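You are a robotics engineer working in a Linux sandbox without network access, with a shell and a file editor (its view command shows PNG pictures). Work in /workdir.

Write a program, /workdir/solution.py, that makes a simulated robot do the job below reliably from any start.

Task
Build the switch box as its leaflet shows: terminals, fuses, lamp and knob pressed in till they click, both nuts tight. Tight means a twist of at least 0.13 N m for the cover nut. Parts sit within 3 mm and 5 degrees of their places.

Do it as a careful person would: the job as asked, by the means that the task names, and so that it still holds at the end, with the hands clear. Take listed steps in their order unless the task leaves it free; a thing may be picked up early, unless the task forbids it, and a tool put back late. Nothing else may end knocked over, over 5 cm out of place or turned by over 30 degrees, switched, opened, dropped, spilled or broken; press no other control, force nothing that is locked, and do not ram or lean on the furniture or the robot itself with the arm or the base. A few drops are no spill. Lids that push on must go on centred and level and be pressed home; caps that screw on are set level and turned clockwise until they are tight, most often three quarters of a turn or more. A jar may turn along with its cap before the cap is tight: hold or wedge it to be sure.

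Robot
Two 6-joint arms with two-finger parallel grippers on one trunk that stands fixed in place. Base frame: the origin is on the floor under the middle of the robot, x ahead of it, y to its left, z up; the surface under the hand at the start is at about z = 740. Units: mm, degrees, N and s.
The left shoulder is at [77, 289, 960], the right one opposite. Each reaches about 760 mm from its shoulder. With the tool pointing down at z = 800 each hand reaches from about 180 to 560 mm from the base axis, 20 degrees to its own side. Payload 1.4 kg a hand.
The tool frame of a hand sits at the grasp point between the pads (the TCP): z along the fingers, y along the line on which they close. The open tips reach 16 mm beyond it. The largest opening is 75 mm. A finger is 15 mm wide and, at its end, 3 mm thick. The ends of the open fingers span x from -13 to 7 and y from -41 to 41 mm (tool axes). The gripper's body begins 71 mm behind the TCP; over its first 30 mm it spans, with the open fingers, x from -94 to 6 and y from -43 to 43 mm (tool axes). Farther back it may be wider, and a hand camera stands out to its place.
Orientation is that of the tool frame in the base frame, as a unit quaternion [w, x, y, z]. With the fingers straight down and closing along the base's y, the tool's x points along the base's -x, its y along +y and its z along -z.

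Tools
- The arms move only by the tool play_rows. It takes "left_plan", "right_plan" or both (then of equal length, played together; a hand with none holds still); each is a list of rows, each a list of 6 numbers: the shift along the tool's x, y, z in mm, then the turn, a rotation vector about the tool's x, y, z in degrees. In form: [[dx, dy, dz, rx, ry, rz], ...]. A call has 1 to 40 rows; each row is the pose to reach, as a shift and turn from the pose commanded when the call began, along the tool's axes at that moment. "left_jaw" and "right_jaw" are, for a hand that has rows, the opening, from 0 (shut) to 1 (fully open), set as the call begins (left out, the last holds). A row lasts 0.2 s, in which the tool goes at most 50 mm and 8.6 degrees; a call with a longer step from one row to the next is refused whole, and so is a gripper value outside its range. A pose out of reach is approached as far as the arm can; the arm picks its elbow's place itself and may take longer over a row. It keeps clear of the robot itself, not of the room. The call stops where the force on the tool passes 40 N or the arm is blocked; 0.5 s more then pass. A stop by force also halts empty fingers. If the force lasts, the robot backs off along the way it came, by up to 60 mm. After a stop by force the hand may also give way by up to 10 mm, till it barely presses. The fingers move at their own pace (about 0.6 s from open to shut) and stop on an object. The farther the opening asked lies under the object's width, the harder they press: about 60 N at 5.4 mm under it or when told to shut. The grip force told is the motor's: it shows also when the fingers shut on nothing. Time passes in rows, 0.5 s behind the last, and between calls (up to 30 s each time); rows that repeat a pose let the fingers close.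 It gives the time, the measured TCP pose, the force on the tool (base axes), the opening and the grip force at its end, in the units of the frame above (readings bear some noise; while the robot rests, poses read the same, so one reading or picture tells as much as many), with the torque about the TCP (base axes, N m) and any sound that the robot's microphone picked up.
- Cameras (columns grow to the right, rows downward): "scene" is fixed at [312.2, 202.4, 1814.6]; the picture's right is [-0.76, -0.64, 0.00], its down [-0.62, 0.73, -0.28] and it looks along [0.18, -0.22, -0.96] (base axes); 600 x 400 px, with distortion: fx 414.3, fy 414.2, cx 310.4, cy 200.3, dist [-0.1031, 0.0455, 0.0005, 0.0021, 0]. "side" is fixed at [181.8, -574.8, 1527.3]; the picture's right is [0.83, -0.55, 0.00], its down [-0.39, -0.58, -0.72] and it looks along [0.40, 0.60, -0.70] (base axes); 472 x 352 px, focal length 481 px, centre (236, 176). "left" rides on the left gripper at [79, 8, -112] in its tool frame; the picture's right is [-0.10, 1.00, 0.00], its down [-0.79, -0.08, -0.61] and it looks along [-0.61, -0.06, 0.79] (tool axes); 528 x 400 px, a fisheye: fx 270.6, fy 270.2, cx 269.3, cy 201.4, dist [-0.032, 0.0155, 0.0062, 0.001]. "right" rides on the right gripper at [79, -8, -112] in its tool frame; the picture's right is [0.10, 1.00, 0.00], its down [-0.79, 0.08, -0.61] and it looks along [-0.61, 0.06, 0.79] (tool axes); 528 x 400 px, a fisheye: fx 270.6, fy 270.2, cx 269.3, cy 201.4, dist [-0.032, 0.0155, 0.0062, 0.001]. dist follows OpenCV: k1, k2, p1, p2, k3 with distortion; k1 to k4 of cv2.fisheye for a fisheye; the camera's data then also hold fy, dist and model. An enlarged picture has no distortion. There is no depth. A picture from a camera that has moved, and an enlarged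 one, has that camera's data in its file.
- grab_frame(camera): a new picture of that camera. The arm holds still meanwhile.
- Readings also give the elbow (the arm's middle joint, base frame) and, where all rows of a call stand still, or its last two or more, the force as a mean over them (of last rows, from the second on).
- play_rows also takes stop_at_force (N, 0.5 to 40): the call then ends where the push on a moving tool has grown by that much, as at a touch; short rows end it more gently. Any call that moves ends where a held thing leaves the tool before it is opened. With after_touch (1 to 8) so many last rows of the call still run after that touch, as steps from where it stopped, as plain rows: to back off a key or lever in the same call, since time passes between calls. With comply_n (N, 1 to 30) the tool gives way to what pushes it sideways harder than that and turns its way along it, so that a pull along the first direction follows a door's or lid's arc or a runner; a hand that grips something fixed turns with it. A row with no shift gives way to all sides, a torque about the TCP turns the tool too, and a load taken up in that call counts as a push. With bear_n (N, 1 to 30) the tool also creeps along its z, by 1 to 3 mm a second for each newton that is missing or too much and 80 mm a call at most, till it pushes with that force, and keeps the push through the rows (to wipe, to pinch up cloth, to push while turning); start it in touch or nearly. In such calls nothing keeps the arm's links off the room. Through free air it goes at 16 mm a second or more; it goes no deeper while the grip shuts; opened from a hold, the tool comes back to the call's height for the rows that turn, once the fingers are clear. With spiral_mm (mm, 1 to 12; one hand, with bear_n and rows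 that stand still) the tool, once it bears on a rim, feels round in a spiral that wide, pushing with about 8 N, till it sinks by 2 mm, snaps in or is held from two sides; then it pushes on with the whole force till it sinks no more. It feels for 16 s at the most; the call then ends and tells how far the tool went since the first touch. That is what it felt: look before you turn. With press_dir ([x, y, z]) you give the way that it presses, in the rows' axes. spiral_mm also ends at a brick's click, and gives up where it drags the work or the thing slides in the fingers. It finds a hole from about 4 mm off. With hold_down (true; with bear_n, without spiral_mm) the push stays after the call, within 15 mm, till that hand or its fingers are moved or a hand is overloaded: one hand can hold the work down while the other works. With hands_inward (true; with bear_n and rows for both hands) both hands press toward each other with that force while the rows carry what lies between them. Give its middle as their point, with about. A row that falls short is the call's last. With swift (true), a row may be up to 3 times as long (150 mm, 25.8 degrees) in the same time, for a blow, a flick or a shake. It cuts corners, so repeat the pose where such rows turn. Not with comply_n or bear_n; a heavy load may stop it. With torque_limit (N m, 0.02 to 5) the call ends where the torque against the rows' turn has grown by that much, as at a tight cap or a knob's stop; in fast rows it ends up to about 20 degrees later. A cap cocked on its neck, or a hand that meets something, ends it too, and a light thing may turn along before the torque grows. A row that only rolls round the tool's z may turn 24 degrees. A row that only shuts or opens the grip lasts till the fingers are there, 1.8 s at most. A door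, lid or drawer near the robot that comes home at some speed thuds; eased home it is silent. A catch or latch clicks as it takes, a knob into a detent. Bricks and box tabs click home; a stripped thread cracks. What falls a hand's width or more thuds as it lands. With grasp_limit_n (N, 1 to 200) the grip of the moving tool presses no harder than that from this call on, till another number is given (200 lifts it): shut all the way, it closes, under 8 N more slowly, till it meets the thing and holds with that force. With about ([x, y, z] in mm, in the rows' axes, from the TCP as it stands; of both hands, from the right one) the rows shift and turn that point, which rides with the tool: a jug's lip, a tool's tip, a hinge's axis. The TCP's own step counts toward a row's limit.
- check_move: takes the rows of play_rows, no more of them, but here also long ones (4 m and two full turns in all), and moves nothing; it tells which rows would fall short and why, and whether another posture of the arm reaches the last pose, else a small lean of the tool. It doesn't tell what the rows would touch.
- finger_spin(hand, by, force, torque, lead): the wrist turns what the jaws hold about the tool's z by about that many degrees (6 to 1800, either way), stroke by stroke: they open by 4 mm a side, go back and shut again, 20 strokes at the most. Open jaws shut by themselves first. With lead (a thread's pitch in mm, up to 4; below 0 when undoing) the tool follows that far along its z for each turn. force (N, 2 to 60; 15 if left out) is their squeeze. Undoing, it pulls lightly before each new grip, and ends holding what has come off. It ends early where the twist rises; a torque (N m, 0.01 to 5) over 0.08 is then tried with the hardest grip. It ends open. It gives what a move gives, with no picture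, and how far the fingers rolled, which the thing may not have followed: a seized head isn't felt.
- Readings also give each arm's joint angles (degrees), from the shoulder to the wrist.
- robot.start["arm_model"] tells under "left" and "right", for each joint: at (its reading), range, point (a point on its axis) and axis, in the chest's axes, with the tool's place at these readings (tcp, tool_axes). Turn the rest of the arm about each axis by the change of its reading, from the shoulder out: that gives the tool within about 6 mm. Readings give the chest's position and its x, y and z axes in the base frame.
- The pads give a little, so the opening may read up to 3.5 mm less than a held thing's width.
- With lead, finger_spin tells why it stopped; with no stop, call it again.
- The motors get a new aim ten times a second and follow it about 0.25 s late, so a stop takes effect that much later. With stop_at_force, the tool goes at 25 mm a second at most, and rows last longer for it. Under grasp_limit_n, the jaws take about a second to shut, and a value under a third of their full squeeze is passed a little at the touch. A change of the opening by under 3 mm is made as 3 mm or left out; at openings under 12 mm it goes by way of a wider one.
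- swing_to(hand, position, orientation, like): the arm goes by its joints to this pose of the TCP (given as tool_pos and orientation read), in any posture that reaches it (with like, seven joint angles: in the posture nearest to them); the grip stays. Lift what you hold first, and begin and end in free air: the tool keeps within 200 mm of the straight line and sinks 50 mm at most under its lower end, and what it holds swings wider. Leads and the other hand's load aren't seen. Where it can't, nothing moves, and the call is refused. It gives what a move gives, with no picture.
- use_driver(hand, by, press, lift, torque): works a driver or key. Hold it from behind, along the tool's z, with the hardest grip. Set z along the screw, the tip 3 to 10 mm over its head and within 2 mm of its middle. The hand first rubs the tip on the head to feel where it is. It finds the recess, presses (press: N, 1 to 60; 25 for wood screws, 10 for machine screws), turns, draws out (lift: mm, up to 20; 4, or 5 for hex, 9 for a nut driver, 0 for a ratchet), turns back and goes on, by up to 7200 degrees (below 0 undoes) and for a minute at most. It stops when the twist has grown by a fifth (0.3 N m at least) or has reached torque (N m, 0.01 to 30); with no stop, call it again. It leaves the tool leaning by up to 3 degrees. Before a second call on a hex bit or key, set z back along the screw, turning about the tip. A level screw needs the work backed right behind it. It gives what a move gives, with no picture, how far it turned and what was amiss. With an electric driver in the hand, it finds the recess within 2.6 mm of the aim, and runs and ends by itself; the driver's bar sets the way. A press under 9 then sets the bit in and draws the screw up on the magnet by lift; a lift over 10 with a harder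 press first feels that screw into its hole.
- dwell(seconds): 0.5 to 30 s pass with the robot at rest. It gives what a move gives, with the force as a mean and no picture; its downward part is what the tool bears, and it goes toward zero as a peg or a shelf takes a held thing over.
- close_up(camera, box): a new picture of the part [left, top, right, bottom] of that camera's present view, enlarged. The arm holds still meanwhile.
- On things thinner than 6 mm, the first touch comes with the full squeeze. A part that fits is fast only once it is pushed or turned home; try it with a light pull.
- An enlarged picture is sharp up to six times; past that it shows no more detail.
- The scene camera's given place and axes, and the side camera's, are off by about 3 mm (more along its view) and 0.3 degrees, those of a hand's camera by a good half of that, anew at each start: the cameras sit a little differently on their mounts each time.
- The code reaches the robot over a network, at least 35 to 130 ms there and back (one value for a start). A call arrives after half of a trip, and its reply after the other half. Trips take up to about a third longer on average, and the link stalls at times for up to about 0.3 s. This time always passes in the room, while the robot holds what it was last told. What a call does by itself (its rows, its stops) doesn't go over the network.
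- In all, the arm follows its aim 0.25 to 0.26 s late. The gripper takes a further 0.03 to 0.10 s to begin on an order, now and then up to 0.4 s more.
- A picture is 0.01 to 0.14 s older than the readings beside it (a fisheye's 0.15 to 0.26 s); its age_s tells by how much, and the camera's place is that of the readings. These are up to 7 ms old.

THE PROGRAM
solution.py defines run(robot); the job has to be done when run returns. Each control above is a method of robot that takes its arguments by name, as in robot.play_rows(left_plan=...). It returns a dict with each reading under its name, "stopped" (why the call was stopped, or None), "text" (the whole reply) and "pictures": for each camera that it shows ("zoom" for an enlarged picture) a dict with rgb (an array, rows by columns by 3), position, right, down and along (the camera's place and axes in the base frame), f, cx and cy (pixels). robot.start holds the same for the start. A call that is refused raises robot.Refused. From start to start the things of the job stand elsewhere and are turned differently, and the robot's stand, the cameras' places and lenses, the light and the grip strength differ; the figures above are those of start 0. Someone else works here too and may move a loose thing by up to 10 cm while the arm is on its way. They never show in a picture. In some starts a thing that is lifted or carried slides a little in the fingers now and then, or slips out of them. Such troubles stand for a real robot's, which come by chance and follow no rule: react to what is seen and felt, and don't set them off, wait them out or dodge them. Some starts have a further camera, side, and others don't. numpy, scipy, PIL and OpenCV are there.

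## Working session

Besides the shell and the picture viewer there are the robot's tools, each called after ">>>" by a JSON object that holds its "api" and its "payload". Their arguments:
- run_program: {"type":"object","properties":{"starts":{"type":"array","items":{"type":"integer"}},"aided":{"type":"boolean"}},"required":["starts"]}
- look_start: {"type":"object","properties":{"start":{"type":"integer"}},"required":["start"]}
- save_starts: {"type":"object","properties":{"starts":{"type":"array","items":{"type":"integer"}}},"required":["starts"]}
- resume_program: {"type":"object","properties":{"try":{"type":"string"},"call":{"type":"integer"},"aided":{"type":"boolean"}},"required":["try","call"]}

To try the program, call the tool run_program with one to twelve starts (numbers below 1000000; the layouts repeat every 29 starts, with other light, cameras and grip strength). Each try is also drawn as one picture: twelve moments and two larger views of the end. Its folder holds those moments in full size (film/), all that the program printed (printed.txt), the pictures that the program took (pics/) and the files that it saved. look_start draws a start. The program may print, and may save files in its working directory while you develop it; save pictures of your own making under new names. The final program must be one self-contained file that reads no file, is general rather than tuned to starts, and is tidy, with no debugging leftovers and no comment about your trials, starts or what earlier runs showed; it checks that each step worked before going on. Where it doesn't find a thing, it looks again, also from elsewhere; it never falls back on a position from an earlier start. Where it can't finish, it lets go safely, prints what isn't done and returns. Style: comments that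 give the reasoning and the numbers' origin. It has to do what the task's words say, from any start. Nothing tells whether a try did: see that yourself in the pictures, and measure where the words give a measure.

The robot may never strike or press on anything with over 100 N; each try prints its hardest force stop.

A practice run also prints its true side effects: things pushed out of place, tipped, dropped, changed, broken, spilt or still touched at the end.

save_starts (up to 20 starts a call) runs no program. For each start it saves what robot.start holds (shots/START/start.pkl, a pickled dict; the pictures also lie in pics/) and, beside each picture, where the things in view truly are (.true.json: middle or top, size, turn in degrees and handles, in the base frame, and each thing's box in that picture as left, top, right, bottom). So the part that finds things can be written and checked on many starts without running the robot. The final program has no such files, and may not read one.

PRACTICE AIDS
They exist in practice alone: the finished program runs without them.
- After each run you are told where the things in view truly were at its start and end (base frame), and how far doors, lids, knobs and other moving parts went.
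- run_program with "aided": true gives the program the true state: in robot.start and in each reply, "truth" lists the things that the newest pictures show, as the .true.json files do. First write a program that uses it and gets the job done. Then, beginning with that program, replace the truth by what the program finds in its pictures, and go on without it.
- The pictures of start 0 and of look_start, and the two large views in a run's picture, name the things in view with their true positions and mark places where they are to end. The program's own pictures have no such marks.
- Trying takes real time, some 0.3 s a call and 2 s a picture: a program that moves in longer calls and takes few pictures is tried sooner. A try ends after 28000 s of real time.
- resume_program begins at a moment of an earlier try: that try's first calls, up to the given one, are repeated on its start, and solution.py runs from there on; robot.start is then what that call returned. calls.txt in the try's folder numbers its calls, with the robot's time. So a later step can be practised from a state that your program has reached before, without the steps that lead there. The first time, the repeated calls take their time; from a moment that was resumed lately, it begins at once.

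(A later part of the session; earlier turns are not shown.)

```bash
cd /workdir && cat lib/hands.py
```

```text
from finding import *

# ----------------------------------------------------------------------------------------------------
# What the hands do
# ----------------------------------------------------------------------------------------------------

PARKED = np.array([50, -15, 98, 80, 0, 0.0])     # the left arm's joints beside the board, out of the cameras' way
PADS = (TIP - 5) * Z                            # about where the pads hold a part
LIGHT_GRIP, HARDEST_GRIP = 15, 200              # limits in N; the fingers slip on a nut at about 0.006 N m for each N
STEADY_PUSH, CLICK_FORCES = 8, (14, 20, 25, 30, 35)     # N; with friction, the last reads close to the robot's stop at 40
PITCH, NUT_ROOM = 1.0, 9.0                      # an M6 thread; how much the fingers open to go back
TIGHTENING = 0.2                                # N m: half as much again as the task asks


class Mishap(Exception):
    """A step did not go as meant; the bench has to be looked at anew."""


class Hand:
    """An arm at the bench, and the part that it holds."""

    def __init__(self, arm, bench):
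        self.arm, self.bench, self.parked = arm, bench, PARKED * [SIDE[arm.hand], 1, 1, 1, 1, 1]
        # The part, its pose in the tool's frame, its width, and the tool's pose when it took the part.
        self.part, self.grip, self.width, self.taken_at = None, None, 0, None

    # Going about

    def clearance(self, T, opening):
        gaps = self.bench.gripper_clearance(T, [opening], self.part)
        if self.part:
            gaps += self.bench.clearance(apply(T @ self.grip, self.part.kind.shape.skin), self.part)
        return min(gaps)

    def travel(self, q, opening=None):
        """Goes to the joints q through free air, the shoulder raising the arm on the way as far as is needed."""
        arm = self.arm
        if not arm.aim_known:
            arm.swing(arm.q)
        wide = max(arm.opening, opening or 0)
        enough = min(20, *(self.clearance(arm.tool(end), wide) - 1 for end in (arm.q, q)))
        for bump in (0, 3, 6, 10, 15, 22, 30):
            n = int(max((np.abs(q - arm.q) / [3.5, 3.5, 3.5, 5, 5, 6]).max(), bump / 1.5)) + 2
            share = (1 - np.cos(np.pi * np.arange(1, n + 1) / n)) / 2
            path = arm.q + np.outer(share, q - arm.q) - np.outer(np.sin(np.pi * share) ** 0.6 * bump, np.eye(6)[1])
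            path[-1] = q
            if all(self.clearance(arm.tool(step), wide) > enough for step in path):
                break
        arm.follow(path, opening)

    def hover(self, T, opening=None):
        self.travel(self.arm.joints(self.arm.lifted(T, LIFT)), opening)

    def park(self):
        if np.abs(self.arm.q - self.parked).max() > 8:
            self.travel(self.parked)
        self.arm.aim_known = False      # when the robot stops the other arm, it resets this one's aim too

    # Looking

    def look(self, points, but=None, margin=0):
        """A picture of these points in which the hand's load and all things but one count as screens."""
        view = self.arm.look(points, margin)
        view.screens += [(part.kind.shape, part.T, 1.0) for part in self.bench.parts
                         if part is not but and part is not self.part and part.T is not None
                         and view.inside(view.project(part.T[:3, 3]), -150 - 10 * part.kind.radius)]
        if self.part and self.part is not but:
            view.screens.append((self.part.kind.shape, self.arm.tool() @ self.grip, 2.5))
        return view

    def sight(self, spot):
        """Learns where the tool and the box truly are from what shows of the box round a spot."""
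        arm = self.arm
        shape, T = self.bench.landmark()
        eye, points = arm.camera()[:3, 3], apply(T, shape.points)
        # A cover in the hand hides all but the box's near wall, so that has to show from end to end.
        for cone, doubt in ((48, 0), (60, 3)) if self.part is self.bench.cover else ((30, 0), (42, 3)):
            view = self.look(np.vstack([points[angle(points - eye, spot - eye) < cone], spot]), margin=50)
            view.screens = [screen for screen in view.screens if screen[0] is not shape]
            view.screens += [] if shape is BOX else [(BOX, self.bench.box, 0.5)]
            seen = arm.learn(view, shape, T, play=self.bench.doubt + doubt)
            if seen is not None:
                self.bench.move_box(T, seen)
                trace('box', untwist(inv(self.bench.board) @ self.bench.box))
                return
        raise Mishap('the %s hand does not find the box' % arm.hand)

    def viewpoints(self, spot, distances):
        """The joints at which the camera sees a spot past the open fingers, from one of these distances."""
        arm, poses = self.arm, []
        for yaw, lean, far in itertools.product(range(-120, 121, 20), range(-10, 51, 10), distances):
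            T = pointing((0, 0, 0), yaw, lean)
            T = shift(spot - apply(T @ arm.mount, unit((0, -0.3, 1)) * far)) @ T
            if joint_room(ik(arm.hand, T)) > 7 and trunk_room(T) > 0 and T[2, 3] > BOARD_TOP + 115 and T[0, 3] < spot[0] + 40:
                poses.append(T)
        return np.reshape([arm.joints(T) for T in poses], (-1, 6))

    def calibrate(self):
        """Learns the arm's errors from its own fingers and from views of the box in very different postures."""
        arm, joints = self.arm, self.viewpoints(apply(self.bench.box, 30 * Z), (230, 280))
        apart, found = 1000 - np.abs(joints[:, 3:] - [40, 0, 0]).sum(axis=1), 0
        for _ in range(9):
            q = joints[apart.argmax()]
            apart = np.minimum(apart, norm((joints - q) * [2, 2, 1, 1, 1.5, 0.5]))
            self.travel(q, FULL_OPENING)
            if not found:
                view = arm.look(apply(arm.tool(), [(0, y, z) for y in (-55, 55) for z in (-15, 20)]))
                view.screens = []
                arm.learn(view, gripper_shape(arm.opening), np.eye(4), on_hand=True)
            view = self.look(apply(self.bench.box, BOX.corners), margin=0 if found else 150)
            found += arm.learn(view, BOX, self.bench.box) is not None
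            if found == 5:
                return True
        return found > 1

    def slant(self, spot, q):
        """How many degrees off straight above the camera sees a spot from, at the joints q."""
        return angle(self.arm.camera(q)[:3, 3] - spot, Z)

    def vantages(self, spot, distances, slants):
        """For each slant, the joints from which the camera sees a spot most nearly so."""
        joints = self.viewpoints(spot, distances)
        return [min(joints, default=self.arm.q, key=lambda q: abs(self.slant(spot, q) - slant) + 0.1 * abs(q[5]))
                for slant in slants]

    def look_over(self, spot, radius):
        """A picture of all that is round a spot."""
        self.travel(*self.vantages(spot, (300, 340), [0]), FULL_OPENING)
        return self.look(spot + np.array([rot(Z * a) @ X * radius for a in range(0, 360, 45)]))

    def refit(self, part, starts, deviations):
        """The fit to a new picture of a part that should lie near one of these poses, the first by preference."""
        shape, fits = part.kind.shape, []
        view = self.look(apply(starts[0], shape.corners), part, 30)
        view.screens += [(BOX, self.bench.box, 0.5), (FIXTURES, self.bench.board, 0.3)]
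        scale = view.f / norm((view.T - starts[0])[:3, 3])
        for T in starts:
            spread = level_spread(T, *deviations)
            tries = [T] + search(view, shape, T, 2.5 * max(deviations[:2]) * scale, (-8, 0, 8), 3)
            fits += [Fit([view], shape, start, spread, prior=T) for start in tries]
            for fit in fits[-len(tries):]:
                fit.worth = fit.evidence(view, 1.6 * scale) * (1 if T is starts[0] else 0.85) - 0.15 * fit.strain
        fit = max(fits, key=lambda fit: fit.worth)
        trace('refit', part.name, fit.count, fit.found, fit.strain, fit.T[:3, 3], (fit.T - starts[0])[:3, 3], rvec(fit.T @ inv(starts[0])), np.array([f.worth for f in fits]), view=view, items=[(shape, fit.T)])
        return fit

    def holding(self):
        """Whether the fingers stand as they should on the part. The pads give by about 1 mm."""
        return abs(self.arm.opening + 1 - self.width) < 3

    def check_grip(self):
        """Measures how the part sits in the fingers. The pads square it; it can shift only in their plane."""
        arm, shape = self.arm, self.part.kind.shape
        if not self.holding():
            raise Mishap('the %s is not in the fingers' % self.part.name)
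        view = self.look(apply(arm.tool() @ self.grip, shape.corners), self.part, 40)
        view.screens.append((BOX, self.bench.box, 0.5))
        scale = view.f / norm((view.T - arm.tool() @ self.grip)[:3, 3])

        def best(swings, doubt, reach):
            spread = spread_in(inv(self.grip) @ shift(PADS), (3, 0.5, 3, 1, doubt, 1))
            priors = [arm.tool() @ turn(Y * swing, PADS) @ self.grip for swing in swings]
            fits = [Fit([view], shape, start, spread, prior=T) for T in priors for start in [T] + search(view, shape, T, reach, count=2)]
            return max(((fit.evidence(view, 1.6 * scale) - 0.15 * fit.strain, fit) for fit in fits), key=lambda pair: pair[0])
        # An outline tells a swing badly from a shift, and the part has seldom swung.
        (worth, fit), (slid_worth, slid) = best((0,), 1.5, 30), best(range(-30, 31, 10), 6, 90)
        # Among many poses a wrong one may fit passably, so a big slide has to fit much better.
        fit = slid if slid_worth > 1.15 * abs(worth) + 3 and slid.found > 0.5 else fit
        trace('grip', self.part.name, arm.opening, fit.count, fit.found, fit.strain, untwist(shift(-PADS) @ inv(arm.tool()) @ fit.T @ inv(self.grip) @ shift(PADS)), view=view, items=[(shape, fit.T)])
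        if fit.count < 30:      # the box's wall hides the part
            return
        if fit.found < 0.35:
            raise Mishap('the %s does not sit in the fingers as it should' % self.part.name)
        self.grip = inv(arm.tool()) @ fit.T

    # Taking and leaving

    def reachable(self, T, opening, part, leeway):
        """Whether the tool can be at T to hold the part. Its clearance has a margin, which `leeway` takes back."""
        ground, fixed, _ = self.bench.gripper_clearance(T, [opening], part)
        return self.arm.room(T) > 0 and min(ground, fixed) > -leeway

    def approach(self, part, tool, opening):
        """Hovers over a tool pose and looks at the part again. Returns that pose put right, or None if it is far off."""
        kind, lies = part.kind, part.T
        self.hover(tool, opening)
        # From above, a small part looks much the same when it is turned over, end for end.
        flipped = [] if kind is COVER else [lies @ turn(180 * X)]
        fit = self.refit(part, [lies] + flipped, (4, 1.5, 0.7 if angle(kind.up(lies), Z) < 1 else 4, 6))
        if fit.found < 0.42:
            self.bench.ghosts.append((kind, lies[:3, 3]))
            raise Mishap('the %s is not where it was' % part.name)
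        part.T = kind.nearest_twin(fit.T, lies)
        change = untwist(inv(lies) @ part.T)
        return part.T @ inv(lies) @ tool if norm(change[:3]) < 9 and norm(change[3:]) < 12 else None

    def shove(self, part, start, end):
        """Pushes a part along with the fingertips."""
        T = self.approach(part, start, SHOVE_OPENING)
        if T is not None:
            aside = shift((T - start)[:3, 3] * [1, 1, 0])
            part.misses, part.shoves = 0, part.shoves + 1
            self.arm.go(aside @ start, 30)
            self.arm.go(aside @ end, 30)
            trace('shoved', self.arm.miss(aside @ end), self.arm.force)
            self.rise()

    def pick(self, part, move):
        """Takes a part. Returns False, with its pose put right, if it does not lie as the move needs it."""
        arm, kind = self.arm, part.kind
        opening = min(move.width + move.room, FULL_OPENING)
        T = self.approach(part, move.start @ move.grasp, opening)
        if T is None:
            return False
        part.misses += 1
        above = arm.lifted(T, apply(part.T, kind.shape.corners)[:, 2].max() - apply(T, TIP * Z)[2] + 7)
        arm.go(above)
        arm.settle(above, TIP * Z, (min(1.5, move.room / 6), 4, 2, 2), 3)
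        arm.go(T, 25)
        arm.settle(T, TIP * Z, (2, 2, 2.5, 2.5), 2)
        miss = arm.miss(T, TIP * Z)
        trace('at grasp', miss)
        if norm(miss[:3]) > 6:
            raise Mishap('the fingers meet something at the %s' % part.name)
        # The pads centre and square the part; what the tool misses in their plane stays.
        off = untwist(shift(-PADS) @ inv(arm.tool()) @ T @ shift(PADS)) * [1, 0, 1, 0, 1, 0]
        self.grip, self.width = shift(PADS) @ twist(off) @ shift(-PADS) @ inv(move.grasp), move.width
        arm.jaws(0, grasp_limit_n=HARDEST_GRIP)
        trace('shut', arm.opening, arm.squeeze)
        if not (self.holding() and self.comes_up(kind.weight)):
            arm.load = 0, None
            self.relax()
            arm.jaws(opening)
            raise Mishap('the fingers do not get the %s' % part.name)
        self.part, self.taken_at, part.T, part.misses = part, T, None, 0
        arm.go(arm.lifted(T, LIFT), 50)
        return True

    def comes_up(self, weight):
        """Whether a short lift, which pulls with a few N at most, shows that the fingers have caught nothing fixed."""
        arm = self.arm
        arm.load, raised = (weight, self.grip[:3, 3]), arm.lifted(arm.tool(), 25)
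        arm.go(raised, 50, rests=1)
        trace('comes up', arm.miss(raised), arm.force)
        return arm.miss(raised)[2] < 15

    def rise(self):
        self.arm.go(self.arm.lifted(self.arm.tool(), LIFT), 50)

    def relax(self):
        self.arm.ramp(self.arm.slack_aim(), int(np.abs(self.arm.aim - self.arm.q).max() / 5) + 1)

    def release(self):
        """Takes the strain off the arm, opens the fingers as far as there is room and draws them straight up."""
        arm, part = self.arm, self.part
        arm.load = 0, None
        self.relax()
        roomy = (room for room in RELEASE_ROOM if min(self.bench.gripper_clearance(arm.tool(), [self.width + room], part)) > 1)
        arm.jaws(self.width + next(roomy, RELEASE_ROOM[-1]), grasp_limit_n=HARDEST_GRIP)
        self.part = None
        self.rise()

    def placing(self, end, tilts):
        """The tool's pose for putting the part, as it is held now, at `end`, with the first tilt that leaves room."""
        corners = self.part.kind.shape.corners
        for leeway, tilt in itertools.product((1, 3.5), tilts):
            T = end @ inv(self.grip) @ turn(Y * tilt, self.grip[:3, 3])
            T = shift(Z * (apply(end, corners)[:, 2].min() - apply(T @ self.grip, corners)[:, 2].min())) @ T
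            if self.reachable(T, self.width, self.part, leeway):
                return T
        raise Mishap('the %s has slid too far in the fingers' % self.part.name)
< truncated lines 272-284 >
...f, move):
        """Lays the part down to take it anew. On the board it may land a little tilted, and then falls flat."""
        arm, part = self.arm, self.part
        T = self.carry(move.end, (0,) if move.nested else (0, 4, -4, 8, -8, 12, -12))
        foot = apply(inv(T), move.end[:3, 3] - Z * 10)
        if move.nested:
            arm.learn(self.look(apply(move.end, 2 * part.kind.shape.corners)), FIXTURES, self.bench.board, play=0.7)
        above = arm.raised(T, foot, 5) if not move.nested else shift(Z * 14) @ T
        arm.go(above)
        arm.settle(above, foot, (1.2, 3, 2, 2) if move.nested else (5, 3, 2, 5), 3)
        if move.nested:
            arm.go(shift(-Z * 2) @ T, 20)
        else:
            arm.play(arm.lowering(2.5 - arm.miss(T, foot)[2], foot))
        miss = arm.miss(T, foot)
        trace('laid', miss, arm.force)
        self.release()
        part.T = shift(-miss[:3] * [1, 1, 0]) @ move.end

    def put_back(self):
        """Sets the part down where it was taken, however it sits in the fingers now."""
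        points = apply(self.taken_at @ self.grip, self.part.kind.shape.skin)
        T = shift(Z * max(0, (self.bench.floor(points, self.part) - points[:, 2]).max() - 1)) @ self.taken_at
        self.hover(T)
        self.arm.go(T, 30)
        self.release()

    def withdraw(self):
        """Leaves off whatever was going on, with the fingers empty, and parks."""
        arm = self.arm
        if self.part and (self.part.seated or arm.opening < 5):
            self.release()
        elif self.clearance(arm.tool(), arm.opening) < 20:
            self.relax()
            self.rise()
        if self.part:
            self.put_back()
        self.park()

    # Seating

    def land(self, seat, end, aside):
        """Lines the part up over `end` (box's frame), a little aside, and lowers it past the first touch.

        Returns the tool's pose when the part is home and the part's foot in the tool's frame, or None if the arm
        would not stand where it should."""
        arm, bench = self.arm, self.bench

        def poised():
            foot = apply(self.grip, self.part.kind.foot)
            return arm.raised(bench.box @ shift(aside + Z * seat.entry) @ end @ inv(self.grip), foot, seat.gap), foot
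        for _ in range(3):
            self.sight((bench.box @ end)[:3, 3])
            if norm(arm.miss(*poised())[:3]) < 6:
                break
            arm.go(poised()[0])
        self.check_grip()
        above, foot = poised()
        if norm(arm.miss(above, foot)[3:]) > 8 or arm.settle(above, foot, seat.within, 7) > 2.5:
            return None
        arm.play(arm.lowering(seat.gap + 7 - arm.miss(above, foot)[2], foot))
        bench.doubt = 2.0
        trace('landed', aside, arm.miss(bench.box @ end @ inv(self.grip), foot), arm.force, arm.q)
        return bench.box @ shift(aside) @ end @ inv(self.grip), foot

    def press(self, home, point, force, height=0.0):
        """Presses down toward a height over the pose `home`. Returns the height that a point of the tool gets to."""
        self.arm.ramp(self.arm.pressing(shift(Z * height) @ home, point, force), 3)
        trace('press', force, self.arm.miss(home, point), self.arm.force, self.arm.sounds)
        return FLEX * force - self.arm.miss(home, point)[2]

    def back_off(self, seat, home, foot, more=0):
        """Draws the part up off its seat so gently that one that has caught keeps the hand down. Returns its height."""
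        self.relax()
        self.arm.go(self.arm.raised(shift(Z * seat.entry) @ home, foot, seat.gap + more), 25)
        trace('backed off', -self.arm.miss(home, foot)[2], self.arm.force, self.arm.sounds)
        return -self.arm.miss(home, foot)[2]

    def asides(self, seat, end):
        """How far aside to try the part, in turn. A picture errs most along the line of sight."""
        if seat.tight is not None:
            return [0.5 * k * seat.tight for k in (0, 1, -1, 0, 2, -2, 3, -3, 1, -1)]
        along = 1.5 * unit((end - end @ inv(self.grip) @ self.arm.mount)[:3, 3] * [1, 1, 0])
        steps = [(0, 0), (1, 0), (-1, 0), (0, 1), (0, -1), (0, 0), (2, 0), (1, 1), (-1, -1), (1, -1), (-1, 1), (-2, 0)]
        return steps @ np.array([along, np.cross(Z, along)])

    def enter(self, seat, end):
        """Gets the part started on its seat, trying a little to each side in turn, and slides it as far as it goes."""
        arm, landing, deep, asides = self.arm, None, seat.entry - 1.8, self.asides(seat, end)
        for _ in range(len(asides)):
            if not landing:
                self.carry(self.bench.box @ end)
            arm.sounds.clear()
            landing = self.land(seat, end, asides[0])
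            if not landing:
                self.rise()
                continue
            (home, foot), asides = landing, asides[1:]
            height = -arm.miss(home, foot)[2]
            # A chamfer may need a push to guide the part in.
            for force in (2, 7) if seat.fastening == 'click' else (2,):
                if height > deep:
                    height = self.press(home, foot, force, seat.entry - 2)
            if height > deep or norm(arm.miss(home, foot)[:2]) > 5:
                height = self.back_off(seat, home, foot)
            if height < deep:
                if height > seat.loose + 3:
                    arm.go(shift(Z * seat.loose) @ home, 25)
                    trace('slid', arm.miss(home, foot), arm.force)
                # If a steady push does not take a part down to its catch, it stands beside its seat.
                if (seat.fastening != 'click' or self.press(home, foot, STEADY_PUSH) < seat.loose or self.clicked()
                        or self.back_off(seat, home, foot) < deep):
                    return home, foot
        raise Mishap('the %s does not go in' % self.part.name)

    def press_home(self, seat, home, point):
        """Presses a part home; one that is to click, harder and harder till it does."""
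        if seat.fastening != 'click':
            self.press(home, point, 5)
            return
        pushing = False
        for force in itertools.takewhile(lambda _: not self.clicked(), CLICK_FORCES):
            try:
                if not pushing:
                    self.press(home, point, STEADY_PUSH)
                pushing = True
                if not self.clicked():
                    self.arm.pulse(force - STEADY_PUSH, point)
                    trace('press', force, self.arm.miss(home, point), self.arm.force, self.arm.sounds)
            except Blocked:
                pushing = False     # the robot ends a hard push by itself, which may well have been enough
                trace('press', force, 'BLOCKED', self.arm.sounds)

    def clicked(self):
        return any('snap' in sound for sound in self.arm.sounds)

    def insert(self, seat, move):
        """Puts the part on its seat, presses it home and leaves it there."""
        part, end = self.part, inv(self.bench.box) @ move.end
        if seat.fastening == 'thread':
            end = seat.T @ turn(Z * np.mean(self.stroke_ends(seat, move)))
        home, foot = self.enter(seat, end)
        part.T, part.seated = self.bench.box @ end, True
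        move.end = part.T
        self.press_home(seat, home, foot)
        part.fast = seat.fastening == 'push' or seat.fastening == 'click' and self.clicked()
        # A part that has not clicked may stand askew and would fall over, so it is better taken anew.
        # After the robot's own stops, the hand's aim may be several mm off.
        if seat.fastening == 'click' and not part.fast and part.stops < 2 and self.back_off(seat, home, foot, 8) > seat.entry:
            part.T, part.seated, part.stops = None, False, part.stops + 1
            raise Mishap('the %s does not click' % part.name)
        self.release()

    def inspect(self, part, seat, move, repeat):
        """Looks how a seated part stands, from where the hand seated it or from other sides. Returns its height."""
        spot = part.T[:3, 3]
        joints = [self.arm.joints(self.arm.lifted(frame(move.end[:3, :3], spot) @ move.grasp, LIFT))]
        # From straight above, a picture hardly tells the height.
        joints = joints * int(self.slant(spot, joints[0]) > 22) + self.vantages(spot, (200, 240), (40, 25))
        for q in np.roll(joints, -(repeat // 3), axis=0):
            if np.abs(q - self.arm.q).max() > 12:
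                self.travel(q)
            part.seated = part.kind is not COVER        # the cover is not to be checked against itself
            try:
                self.sight(part.T[:3, 3])
            except Mishap:
                continue
            finally:
                part.seated = True
            home = part.kind.nearest_twin(self.bench.box @ seat.T, part.T)
            # One picture can't tell a height from a shift toward the camera; but the seat leaves little room to shift.
            fit = self.refit(part, [shift(Z * share * seat.entry) @ home for share in (0, 0.5)], (0.3, 3, 0.7, 1.5))
            off = untwist(inv(home) @ fit.T)
            trace('INSPECT', part.name, off, fit.found)
            if fit.found > 0.35 and norm(off[:2]) < 3:
                # The cover's holes have some play on the studs, about as much as a picture errs.
                part.T = home @ twist(off * [0.5, 0.5, 0, 0, 0, 0.5 * (not part.kind.round)])
                return off[2]
        part.seated = part.fast = False
        raise Mishap('the %s is not on its seat' % part.name)

    def push(self, part, seat, T, height):
        """Presses a part home that stands `height` mm over its seat, with the shut fingers at about the pose T."""
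        arm = self.arm
        self.hover(T, 0)
        self.sight(part.T[:3, 3])
        home = shift(apply(part.T, part.kind.crown) - apply(T, TIP_EDGE)) @ T
        above = arm.raised(shift(Z * max(height, 0)) @ home, TIP_EDGE, 5)
        arm.go(above)
        arm.settle(above, TIP_EDGE, (1.2, 3, 3, 5), 4)
        arm.sounds.clear()
        arm.play(arm.lowering(9 - arm.miss(above, TIP_EDGE)[2], TIP_EDGE))
        self.bench.doubt = 2.0
        self.press_home(seat, home, TIP_EDGE)
        self.relax()
        self.rise()
        part.fast = part.fast or seat.fastening == 'push' or self.clicked()

    # Screwing

    def stroke_ends(self, seat, move):
        """The nut's yaws between which the arm can follow it, held by the move's grasp, and keep clear."""
        T = self.bench.box @ seat.T
        start, span = (value[0] for value in strokes(self.arm, T, move.grasp[None]))
        ends = []
        for sense in (1, -1):
            yaws = start - span / 2 + sense * np.arange(0, min(span / 2 - 3, 81), 8)
            clear = itertools.takewhile(lambda yaw: self.reachable(T @ turn(Z * yaw) @ move.grasp, move.width + NUT_ROOM, move.part, 1.5), yaws)
            ends.append([yaws[0], *clear][-1])
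        return ends

    def screw(self, nut, seat, move, height):
        """Turns a nut down that stands `height` mm over its seat, and tightens it.

        It is run down by a grip so light that the fingers slip on it before the box would turn along."""
        arm, bench = self.arm, self.bench
        first, last = self.stroke_ends(seat, move)
        foot, opening, bias = apply(inv(move.grasp), NUT.foot), move.width + NUT_ROOM, np.zeros(3)
        if first - last < 30:
            raise Mishap('there is no room to turn the nut')

        def pose(yaw, offset=(0, 0, 0)):
            return shift(offset) @ bench.box @ shift(Z * (max(height, 0) + 0.5)) @ seat.T @ turn(Z * yaw) @ move.grasp

        def sweep(start, end, step, offset=np.zeros(3)):
            share = np.linspace(0, 1, int(abs(end - start) / step) + 3)[1:]
            share = share / 2 + (1 - np.cos(np.pi * share)) / 4
            return [arm.joints(pose(start + (end - start) * s, offset * s)) for s in share]
        height, self.width = min(height - 0.5, seat.loose), move.width
        self.hover(pose(first), opening)
        self.sight(nut.T[:3, 3])
        arm.go(pose(first, Z * 14))
        arm.settle(pose(first, Z * 14), foot, (1.5, 4, 2, 5), 3)
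        arm.go(pose(first), 25)
        for count in itertools.count(1):
            if norm(arm.miss(pose(first), foot)[:3]) > 3:
                arm.settle(pose(first), foot, (2, 2, 3, 8), 3)
            bench.doubt = 2.0
            if height > 0.3:
                arm.load = -5, foot
                arm.follow([arm.q] * 4 + sweep(first, last, 12), 0, rests=2, swift=True, grasp_limit_n=LIGHT_GRIP)
                trace('stroke', count, height, arm.miss(pose(last), foot), arm.torque, arm.force, arm.opening, arm.squeeze)
                # Fingers that slip round the nut also slide down it.
                height = min(height, 0 if height < 2 and arm.miss(pose(last), foot)[2] > 6 else np.inf)
            else:
                stop = self.tighten(nut, move, first - last)
                if stop is not None:
                    # One stop may have another cause; a tight nut stops a second stroke too, as it begins.
                    nut.fast, nut.stops = nut.stops > 0 and stop < 25, nut.stops + 1
                    self.release()
                    return
                self.part, arm.load = None, (0, None)
                self.relax()
            held, arm.load = self.holding(), (0, None)
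            height -= PITCH * (first - last) / 360
            # The quick way back ends a little off, and always alike.
            arm.follow([arm.q] * 2 + sweep(last, first, 16, bias), opening, swift=True)
            bias = np.clip(bias + 0.4 * arm.miss(pose(first), foot)[:3], -5, 5)
            trace('back', arm.miss(pose(first), foot), bias)
            if not held:
                raise Mishap('the fingers miss the nut')
            if height < -1:
                self.rise()
                return
            if count % 5 == 0 or height <= 0.3:
                self.sight(nut.T[:3, 3])

    def tighten(self, nut, move, span):
        """One slow stroke with the hardest grip, pressing so that the box stays. Returns where it stops, if it does."""
        arm, foot = self.arm, apply(inv(move.grasp), NUT.foot)
        arm.jaws(0, grasp_limit_n=HARDEST_GRIP)
        if not self.holding():
            raise Mishap('the fingers miss the nut')
        self.part, self.grip, start = nut, inv(move.grasp), arm.tool()
        arm.load = -12, foot
        arm.follow([arm.q], rests=1)
        try:
            arm.follow([arm.joints(turn(-Z * degrees, apply(start, foot)) @ start) for degrees in np.arange(4, span, 4)],
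                       torque_limit=TIGHTENING)
        except Blocked as stop:
            trace('tighten stop', stop, arm.torque, arm.force, arm.squeeze, arm.miss(start, foot), arm.sounds)
            if 'torque' not in str(stop) or not self.holding():
                raise
            return arm.miss(start)[5]
        trace('tighten free', arm.torque, arm.force, arm.squeeze, arm.miss(start, foot), arm.sounds)
        return None
```

```bash
cd /workdir && cat lib/job.py; cat tmp/p2.py; cat build.py; cat tmp/sm.sh
```

```text
from hands import *

# ----------------------------------------------------------------------------------------------------
# The job
# ----------------------------------------------------------------------------------------------------


def leaflet():
    """The parts with their seats, in the leaflet's order. The heights follow from the shapes."""
    steps = [(Part(name + ' terminal', TERMINAL, tone), Seat((RAIL_X, y, 18.6), 'click', 8.2, 3, Y))
             for name, tone, y in zip(('green', 'blue', 'grey'), ('green', 'blue', 'pale'), SLOTS)]
    steps += [(Part('fuse carrier', FUSE, 'pale'), Seat((RAIL_X, y, 22.4), 'click', 9.3, 8.6)) for y in HOLDERS]
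    # A hand's camera takes the grommet in its fingers for 0.3 mm nearer than it is.
    steps += [(Part('cable grommet', GROMMET, 'dark'), Seat((NOTCH_X - 0.3, y, 29.3), 'push', 21.3, 0, X, (0.45, 2.5, 1.2, 1.5), 7))
              for y in (NOTCH_Y, -NOTCH_Y)]
    steps += [(Part('cover panel', COVER, 'pale'), Seat((0, 0, COVER_TOP), 'push', 16, 0, within=(0.6, 2.5, 0.8, 0.35), gap=4.5))]
    steps += [(Part('cover nut', NUT, 'brass'), Seat((0, y, 52.0), 'thread', 13.5, 6.1, within=(0.6, 3, 1.2, 3), gap=4.5))
              for y in STUDS]
    steps += [(Part('fluted knob', KNOB, 'dark'), Seat((*SHAFT, 53.7), 'click', 9.3, 3, within=(0.6, 2.5, 1.2, 3))),
              (Part('pilot lamp', LAMP, 'red'), Seat((*LAMP_HOLE, 44.8), 'click', 15.8, 3, within=(0.6, 2.5, 1.2, 3)))]
    return steps


def patch(x0, x1, y0, y1):
    """A grid of points on the board's level."""
    return np.array(list(itertools.product(np.linspace(x0, x1, 30), np.linspace(y0, y1, 50), [BOARD_TOP])))


class Job:
    def __init__(self, robot):
        self.robot, self.steps = robot, leaflet()
        self.bench = Bench([part for part, _ in self.steps])
        self.hands = {arm: Hand(arm, self.bench) for arm in (Arm(robot, side) for side in SIDE)}
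        self.troubles = Mishap, Blocked, robot.Refused
        self.correction = np.eye(4)         # of the scene camera's place

    # Finding

    def overview(self):
        """An enlarged scene picture of the board and a margin, wide at its ends: a part may be moved by 100 mm."""
        (x, y), (dx, dy) = self.bench.board[:2, 3], BOARD_HALF
        view = scene_view(self.robot, patch(x - dx - 75, x + dx + 45, y - dy - 140, y + dy + 140), 5.5, 2.0)
        view.T = self.correction @ view.T
        return view

    def glances(self):
        """Views of the room in the arms' reach: from the scene camera, then from the hands."""
        for _ in range(2):
            yield scene_view(self.robot, patch(330, 720, -300, 330), 2.5, 1.0)
        for arm in self.hands:
            arm.swing(ik(arm.hand, pointing((400, 60 * SIDE[arm.hand], BOARD_TOP + 250), lean=10)))
            view = arm.look(patch(400, 640, -230, 270))
            arm.swing(self.hands[arm].parked)
            yield view

    def find_board(self):
        """Finds the box and the board round it. The board's height corrects the scene camera's."""
        bench = self.bench
        for glance in self.glances():
            fit = locate(glance, BOX, shift((520, 20, BOARD_TOP)), 160)
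            if fit.found > 0.45:
                bench.board = bench.box = fit.T
                view = self.overview()
                board = locate(view, GROUND, fit.T, 20, 8).T
                self.correction = shift(Z * (BOARD_TOP - board[2, 3]))
                bench.board, bench.box, view.T = self.correction @ board, self.correction @ board, self.correction @ view.T
                return view
        raise Mishap('the box is not to be seen')

    def missing(self):
        return [part for part in self.bench.parts if part.T is None]

    def find_missing(self, view, spot, ghosts=()):
        """Looks for the missing parts in a view; for the cover, round a spot, on its rest or on the board."""
        bench = self.bench
        if bench.cover.T is None:
            fit = max((locate(view, COVER.shape, frame(bench.board[:3, :3], (*spot[:2], BOARD_TOP + z + COVER_TOP - RIM)), 120)
                       for z in (NEST_TOP, 0)), key=lambda fit: fit.found)
            bench.cover.T = fit.T if fit.found > 0.45 else None
        Finder(view, bench, [part for part in self.missing() if part is not bench.cover]).find(ghosts)
        trace('SURVEY missing', [p.name for p in self.missing()], view=view, items=[(p.kind.shape, p.T) for p in bench.parts if p.T is not None] + [(BOX, bench.box)])

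    def survey(self, view=None):
        """Finds the box, the board and all loose parts anew with the scene camera. Both arms have to be parked."""
        bench, view = self.bench, view or self.overview()
        shape, T = bench.landmark()
        fit = locate(view, shape, T, 120)
        trace('survey box', fit.found, untwist(inv(T) @ fit.T))
        if fit.found < 0.45:
            raise Mishap('the box is not to be seen')
        bench.move_box(T, fit.T)
        # Either the board has stayed, or it has taken the box along.
        bench.board = max((level_fit(view, GROUND, start) for start in (bench.board, bench.box)), key=lambda fit: fit.found).T
        trace('survey board', bench.board[:3, 3], rvec(bench.board))
        for part in bench.parts:
            part.T = part.T if part.seated else None
        self.find_missing(view, apply(bench.board, (*COVER_REST, 0)), bench.ghosts)

    def seek(self, last_seen=()):
        """Looks for what is still missing with the hands' cameras: where parts were last seen, then all over the board."""
        bench = self.bench
        grid = [(x, y, 0) for y in (-290, -100, 100, 290) for x in (-110, 70)]
        for spot in [*filter(bench.vacant, last_seen), *apply(bench.board, grid)]:
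            if self.missing():
                self.find_missing(self.use(list(self.hands)[int(spot[1] < 0)]).look_over(spot, 125), spot)

    # Working

    def use(self, arm):
        """The hand of an arm, once the other one is out of its way."""
        for other, hand in self.hands.items():
            if other is not arm:
                hand.park()
        return self.hands[arm]

    def plan(self, name, seat, failed):
        """The moves that bring a loose part of this name to a seat, the nearest one if it can be taken.

        Where none can be taken with room to spare, one is shoved into the open first."""
        bench, arms, plans = self.bench, list(self.hands), []
        parts = [part for part in bench.parts if part.name == name and not part.seated and part.T is not None]
        for part in sorted(parts, key=lambda part: norm((bench.box @ seat.T - part.T)[:3, 3])):
            plans.append(Planner(bench, arms, part).plan(seat, failed))
            trace('PLAN', name, plans[-1][0], [__import__('devtools').describe(move, bench.box) for move in plans[-1][1]])
            if plans[-1][0] < LAST_RESORT and part.misses < 2:
                return plans[-1][1]
        for part in parts:
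            shove = part.kind is not COVER and part.shoves < 3 and best_shove(bench, arms, part)
            if shove:
                trace('PLAN shove', name, shove[0].hand, shove[1][:3, 3], shove[2][:3, 3], shove[1][:3, 2], shove[1][:3, 1])
                self.use(shove[0]).shove(part, *shove[1:])
                raise Mishap('the %s had to be shoved into the open' % name)
        if not any(moves for _, moves in plans):
            bench.ghosts += [(part.kind, part.T[:3, 3]) for part in parts]      # the hands' cameras are to see if it is so
            raise Mishap('no %s is %s' % (name, 'in reach' if parts else 'to be seen'))
        return min(plans, key=lambda plan: plan[0])[1]

    def recover(self):
        """Clears the hands away and finds everything anew."""
        for hand in self.hands.values():
            hand.withdraw()
        last_seen = [part.T[:3, 3] for part in self.bench.parts if part.T is not None]
        self.survey()
        self.seek(last_seen)

    def install(self, name, seat):
        """Brings a part to a seat, makes it fast and sees that it is home. Goes on from wherever a mishap leaves it."""
        move, troubled, failed_holds, failed_turns = None, False, [], []
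        self.bench.ghosts.clear()
        for _ in range(15):
            failed = failed_holds
            try:
                if troubled:
                    self.recover()
                    troubled = False
                if not (move and move.part.seated):
                    for move in self.plan(name, seat, failed):
                        hand = self.use(move.arm)
                        if not hand.pick(move.part, move):
                            break
                        if not move.last:
                            hand.lay(move)
                    if not hand.part:
                        continue
                    hand.insert(seat, move)
                if seat.fastening == 'thread':
                    # The grasp that has brought a nut may be a poor one for turning it.
                    failed = failed_turns
                    move = [move, *Planner(self.bench, list(self.hands), move.part).plan(seat, failed)[1]][-1]
                    trace('PLAN turning', __import__('devtools').describe(move, self.bench.box))
                return self.finish(seat, move)
            except self.troubles as trouble:
                print('%s: %s' % (name, trouble))
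                trace('TROUBLE', name, trouble)
                troubled = True
                failed += [(move.arm, move.index)] if move else []
        return False

    def finish(self, seat, move):
        """Works on a seated part till it is fast and a picture shows it home. Returns whether the job can go on."""
        part, heights = move.part, []
        for repeat in range(9):
            heights.append(self.use(move.arm).inspect(part, seat, move, repeat))
            # A click may have gone unheard: short of it a part stands 1 mm or more too high, which several pictures tell.
            silent = seat.fastening == 'click' and len(heights) > 2 and np.median(heights) < 0.7
            part.done = part.fast and heights[-1] < 2 or silent
            if part.done:
                break
            if seat.fastening == 'thread':
                part.fast = False
                self.use(move.arm).screw(part, seat, move, heights[-1])
            elif push := best_push(self.bench, list(self.hands), part):
                self.use(push[0]).push(part, seat, push[1], heights[-1])
        return part.done or part.fast

    def prepare(self):
        for arm, hand in self.hands.items():
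            arm.swing(hand.parked)
        self.survey(self.find_board())
        for hand in self.hands.values():
            if not self.use(hand.arm).calibrate():
                raise Mishap('the %s hand does not find the box' % hand.arm.hand)
        self.seek()

    def do(self):
        self.prepare()
        for part, seat in self.steps:
            checkpoint(self, part.name)
            if not self.install(part.name, seat):
                return


def run(robot):
    job = Job(robot)
    try:
        job.do()
    except job.troubles as trouble:
        print(trouble)
    for hand in job.hands.values():
        try:
            hand.withdraw()
        except job.troubles as trouble:
            print(trouble)
    undone = [part.name for part in job.bench.parts if not part.done]
    print('Not done: ' + ', '.join(undone) if undone else 'The switch box is built.')
"""Plans the whole job offline on the stored benches."""
import sys,time;sys.path.insert(0,'/workdir/lib')
from devtools import *
from job import *
import tracing
B=pickle.load(open('/workdir/tmp/benches.pkl','rb'))
def shove(self,part,a,b):
    d=(b-a)[:3,3];part.shoves+=1;part.T=shift(unit(d)*(norm(d)-45))@part.T
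Hand.shove=shove;Hand.park=lambda s:0
class R(FakeRobot): Refused=KeyError
for i in [int(a) for a in sys.argv[1:] if a.isdigit()] or range(29):
    j=Job(R(i));b=j.bench
    if i in B: b.board,b.box,ps=B[i]
    else: tb=truth_bench(truth_of(i));b.board=b.box=tb.box;ps=[(p.name,p.T) for p in tb.parts]
    ps=list(ps)
    for p in b.parts:
        k=[n for n,(name,T) in enumerate(ps) if name==p.name][0];p.T=ps.pop(k)[1]
    out=[];tot=0;t0=time.time()
    for p,seat in j.steps:
        t=time.time()
        pl=None
        for _ in range(4):
            try: pl=j.plan(p.name,seat,[]);break
            except Mishap as e: out.append(f'  {e}')
        if not pl: continue
        tot+=len(pl);worst=max(max(m.costs[0],m.costs[1]-(0 if not m.last else .6)) for m in pl)
        extra=''
        if seat.fastening=='thread': e=j.hands[pl[-1].arm].stroke_ends(seat,pl[-1]);extra=f' stroke {e[0]-e[1]:.0f}'
        if '-v' in sys.argv or len(pl)>3 or worst>0.9 or extra and e[0]-e[1]<100: out.append(f"   {p.name[:8]} {time.time()-t:.1f}s "+' | '.join(describe(m,b.box) for m in pl)+extra)
        q=pl[0].part;q.T=b.box@seat.T;q.seated=True
    print(i,'moves',tot,f'{time.time()-t0:.0f}s',*['\n'+o for o in out],flush=True)
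"""Joins lib/*.py into one file. `build.py` writes the final solution.py; `build.py FILE` writes it there."""
import re,sys
HEAD=open('/workdir/lib/head.txt').read()
out=[]
for m in 'geometry shapes models vision arm things finding hands job'.split():
    L=open(f'/workdir/lib/{m}.py').read().split('\n')
    L=[l for l in L if not re.match(r'\s*(trace\(|checkpoint\(|from tracing|from \w+ import \*|move\.costs)',l)]
    out.append('\n'.join(L).strip('\n'))
s=HEAD+'\n\n\n'.join(out)+'\n'
s=re.sub(r'( +)move = (Move\(.*\))\n +return move\n',r'\1return \2\n',s)
compile(s,'solution','exec')
assert 'trace' not in s and 'devtools' not in s
open(sys.argv[1] if len(sys.argv)>1 else '/workdir/solution.py','w').write(s);print(len(s.split('\n')),'lines')
for r in /workdir/runs/$1*; do echo "== $r"; grep -e PLAN -e TROUBLE -e INSPECT -e tighten -e landed -e "SURVEY missing \['" $r/trace.txt | sed 's/stopped in row \([0-9]*\).*measured one/row \1/; s/  */ /g; s/\[ /[/g; s/\(landed [^]]*\] [^]]*\]\).*/\1/; s/^\[\([0-9]*\) [0-9]*s\]/\1/' | cut -c1-${2:-170}; done
```

```bash
cd /workdir && ls runs | tail -50; for r in runs/04[3-7]* runs/057*; do if [ -f $r/trace.txt ]; then echo "== $r: $(grep -a 'PLAN pilot' $r/trace.txt | sed 's/  */ /g' | cut -c1-150 | tr '\n' ';')  landed: $(awk '/PLAN pilot/{f=1} f&&/landed/{n++} END{print n}' $r/trace.txt)"; fi; done; cat lib/devtools.py
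```

```text
049_start214
049_start215
049_start216
049_start217
049_start218
049_start219
049_start220
050_start221
050_start222
050_start223
050_start224
050_start225
050_start226
050_start227
050_start228
050_start229
051_start214
051_start219
052_start230
052_start231
052_start232
052_start233
052_start234
052_start235
052_start236
052_start237
052_start243
052_start248
053_start238
053_start239
053_start240
053_start241
053_start242
053_start244
053_start245
053_start246
053_start247
054_start246
055_start246
056_start249
056_start250
056_start251
056_start252
056_start253
056_start254
056_start255
056_start256
056_start257
056_start258
057_start251
== runs/043_start116: [655 2305s] PLAN pilot lamp 1.20 ['r w18 d4.0 BD25>BD25 (0.0,0.1)'] ;  landed: 1
== runs/043_start118:   landed: 
== runs/043_start119: [574 2011s] PLAN pilot lamp 1.08 ['r w18 d4.0 CD0>CD0 (0.0,0.0)'] ;  landed: 1
== runs/043_start121: [556 2057s] PLAN pilot lamp 1.08 ['r w18 d4.0 CD0>CD0 (0.0,0.0)'] ;  landed: 1
== runs/043_start122: [649 2285s] PLAN pilot lamp 1.27 ['r w18 d1.5 CD30>CD30 (0.0,0.1)'] ;  landed: 1
== runs/043_start124: [719 2312s] PLAN pilot lamp 1.08 ['r w18 d4.0 BD5>BD5 (0.0,0.0)'] ;  landed: 1
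== runs/043_start127: [615 2049s] PLAN pilot lamp 1.30 ['r w18 d1.5 CD35>CD35 (0.0,0.1)'] ;  landed: 1
== runs/043_start128:   landed: 
== runs/043_start130: [586 2096s] PLAN pilot lamp 1.27 ['r w18 d1.5 CD30>CD30 (0.0,0.1)'] ;  landed: 1
== runs/044_start118:   landed: 
== runs/044_start128: [667 2242s] PLAN pilot lamp 1.08 ['r w18 d4.0 BD0>BD0 (0.0,0.0)'] ;  landed: 1
== runs/044_start131: [698 2243s] PLAN pilot lamp 1.09 ['r w18 d4.0 BD5>BD5 (0.0,0.0)'] ;  landed: 1
== runs/044_start134: [646 2159s] PLAN pilot lamp 1.28 ['r w18 d4.0 CD30>CD30 (0.0,0.2)'] ;  landed: 1
== runs/044_start135: [624 2095s] PLAN pilot lamp 1.20 ['r w18 d4.0 BD25>BD25 (0.0,0.1)'] ;  landed: 1
== runs/045_start118: [875 2552s] PLAN pilot lamp 1.08 ['r w18 d4.0 BD5>BD5 (0.0,0.0)'] ;  landed: 1
== runs/045_start136: [622 1959s] PLAN pilot lamp 1.08 ['r w18 d4.0 BD5>BD5 (0.0,0.0)'] ;  landed: 1
== runs/045_start138: [585 1946s] PLAN pilot lamp 1.27 ['r w18 d1.5 CD30>CD30 (0.0,0.1)'] ;  landed: 1
== runs/045_start139: [586 1945s] PLAN pilot lamp 1.27 ['r w18 d1.5 CD27>CD30 (0.0,0.1)'] ;  landed: 1
== runs/045_start141: [802 2314s] PLAN pilot lamp 1.08 ['r w18 d4.0 BD0>BD0 (0.0,0.0)'] ;  landed: 1
== runs/045_start144:   landed: 
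== runs/046_start144: [643 1970s] PLAN pilot lamp 1.09 ['r w18 d4.0 BD10>BD10 (0.0,0.0)'] ;  landed: 1
== runs/046_start149: [665 1987s] PLAN pilot lamp 1.19 ['r w18 d4.0 BD25>BD25 (0.0,0.1)'] ;  landed: 1
== runs/046_start152: [653 1921s] PLAN pilot lamp 1.08 ['r w18 d4.0 BD0>BD0 (0.0,0.0)'] ;  landed: 1
== runs/046_start162: [684 2077s] PLAN pilot lamp 1.09 ['r w18 d4.0 BD10>BD10 (0.0,0.0)'] ;  landed: 1
== runs/046_start169: [694 2021s] PLAN pilot lamp 1.08 ['r w18 d4.0 CD0>CD0 (0.0,0.0)'] ;  landed: 1
== runs/046_start172: [742 2186s] PLAN pilot lamp 1.21 ['r w18 d4.0 CD25>CD25 (0.0,0.1)'] ;  landed: 2
== runs/047_start145:   landed: 
== runs/047_start146:   landed: 
== runs/047_start148: [396 965s] PLAN pilot lamp 1.08 ['r w18 d4.0 BD0>BD0 (0.0,0.0)'] ;[428 999s] PLAN pilot lamp 1.10 ['r w18 d4.0 BD15>BD15 (0.0,0.0)'] ;  landed: 1
== runs/047_start150: [459 1125s] PLAN pilot lamp 1.08 ['r w18 d4.0 CD0>CD0 (0.0,0.0)'] ;  landed: 1
== runs/057_start251: [647 1649s] PLAN pilot lamp 1.21 ['r w18 d4.0 CD25>CD25 (0.0,0.1)'] ;  landed: 1
import sys,json,glob,pickle,time
from things import *
from PIL import Image
np.set_printoptions(precision=2,suppress=True,linewidth=200)
KINDS={'cover panel':COVER,'cable grommet':GROMMET,'cover nut':NUT,'fuse carrier':FUSE,'pilot lamp':LAMP,'fluted knob':KNOB,'grey terminal':TERMINAL,'blue terminal':TERMINAL,'green terminal':TERMINAL}
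TONES={'cover panel':'pale','cable grommet':'dark','cover nut':'brass','fuse carrier':'pale','pilot lamp':'red','fluted knob':'dark','grey terminal':'pale','blue terminal':'blue','green terminal':'green'}
def truth_of(i):
    th={}
    for f in glob.glob(f'/workdir/shots/{i%29}/pics/*.true.json'):
        for t in json.load(open(f))['things']: th[(t['name'],tuple(t['centre']))]=t
    return list(th.values())
def truth_bench(th):
    c=[t for t in th if t['name']=='switch box'][0]['centre'];B=shift([c[0],c[1],752]);parts=[]
    for t in th:
        if t['name'] in KINDS:
            k=KINDS[t['name']];T=shift(t['centre'])@turn(Z*(t['yaw']+90))@turn(X*t['tilt'])
            if k is COVER: T=shift([t['centre'][0],t['centre'][1],767])
            parts.append(Part(t['name'],k,TONES[t['name']],T))
    return Bench(parts,B,B)
class FakeRobot:
    def __init__(s,i): s.start=pickle.load(open(f'/workdir/shots/{i}/start.pkl','rb'))
def draw(view,items,scale=1,gain=1.0):
    im=np.clip(cv2.resize(view.rgb,None,fx=scale,fy=scale,interpolation=cv2.INTER_CUBIC)*gain,0,255).astype(np.uint8)
    for it in items:
        sh,T=it[:2];col=it[2] if len(it)>2 else (255,0,255)
        p,t=view.visible(sh,T)
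        for u,v in (view.project(apply(T,p))+.5)*scale-.5:
            cv2.circle(im,(int(u*16),int(v*16)),10,col,-1,cv2.LINE_AA,4)
    return im
def sheet(ims,cols,name='/workdir/tmp/m.png'):
    h=max(i.shape[0] for i in ims);w=max(i.shape[1] for i in ims)
    W=np.zeros((h*((len(ims)+cols-1)//cols),w*cols,3),np.uint8)
    for i,m in enumerate(ims): W[(i//cols)*h:(i//cols)*h+m.shape[0],(i%cols)*w:(i%cols)*w+m.shape[1]]=m
    Image.fromarray(W).save(name)
def describe(m,B):
    def tl(T):
        T=T@m.grasp;return f"{'CD' if T[2,0]<0 else 'BD'}{angle(T[:3,2],-Z):.0f}"
    e=inv(B)@m.end
    return f"{m.arm.hand[0]} w{m.width:.0f} d{m.part.kind.depths[m.index]} {tl(m.start)}>{tl(m.end)} ({m.costs[0]:.1f},{m.costs[1]:.1f})"+('' if m.last else f"@{e[0,3]:.0f},{e[1,3]:.0f},{e[2,3]:.0f}")

def load_dbg(f):
    import things
    d=pickle.load(open(f,'rb'))
    def sh(n,w=0): return gripper_shape(round(w)) if n=='gripper' else getattr(things,n) if n.isupper() else getattr(things,n.upper()).shape
    v=View(dict(rgb=d['rgb'],f=d['f'],cx=d['centre'][0]+.5,cy=d['centre'][1]+.5),d['T'],[(sh(n,w),T,g) for n,T,g,w in d['screens']])
    return d['what'],v,d['items']
```

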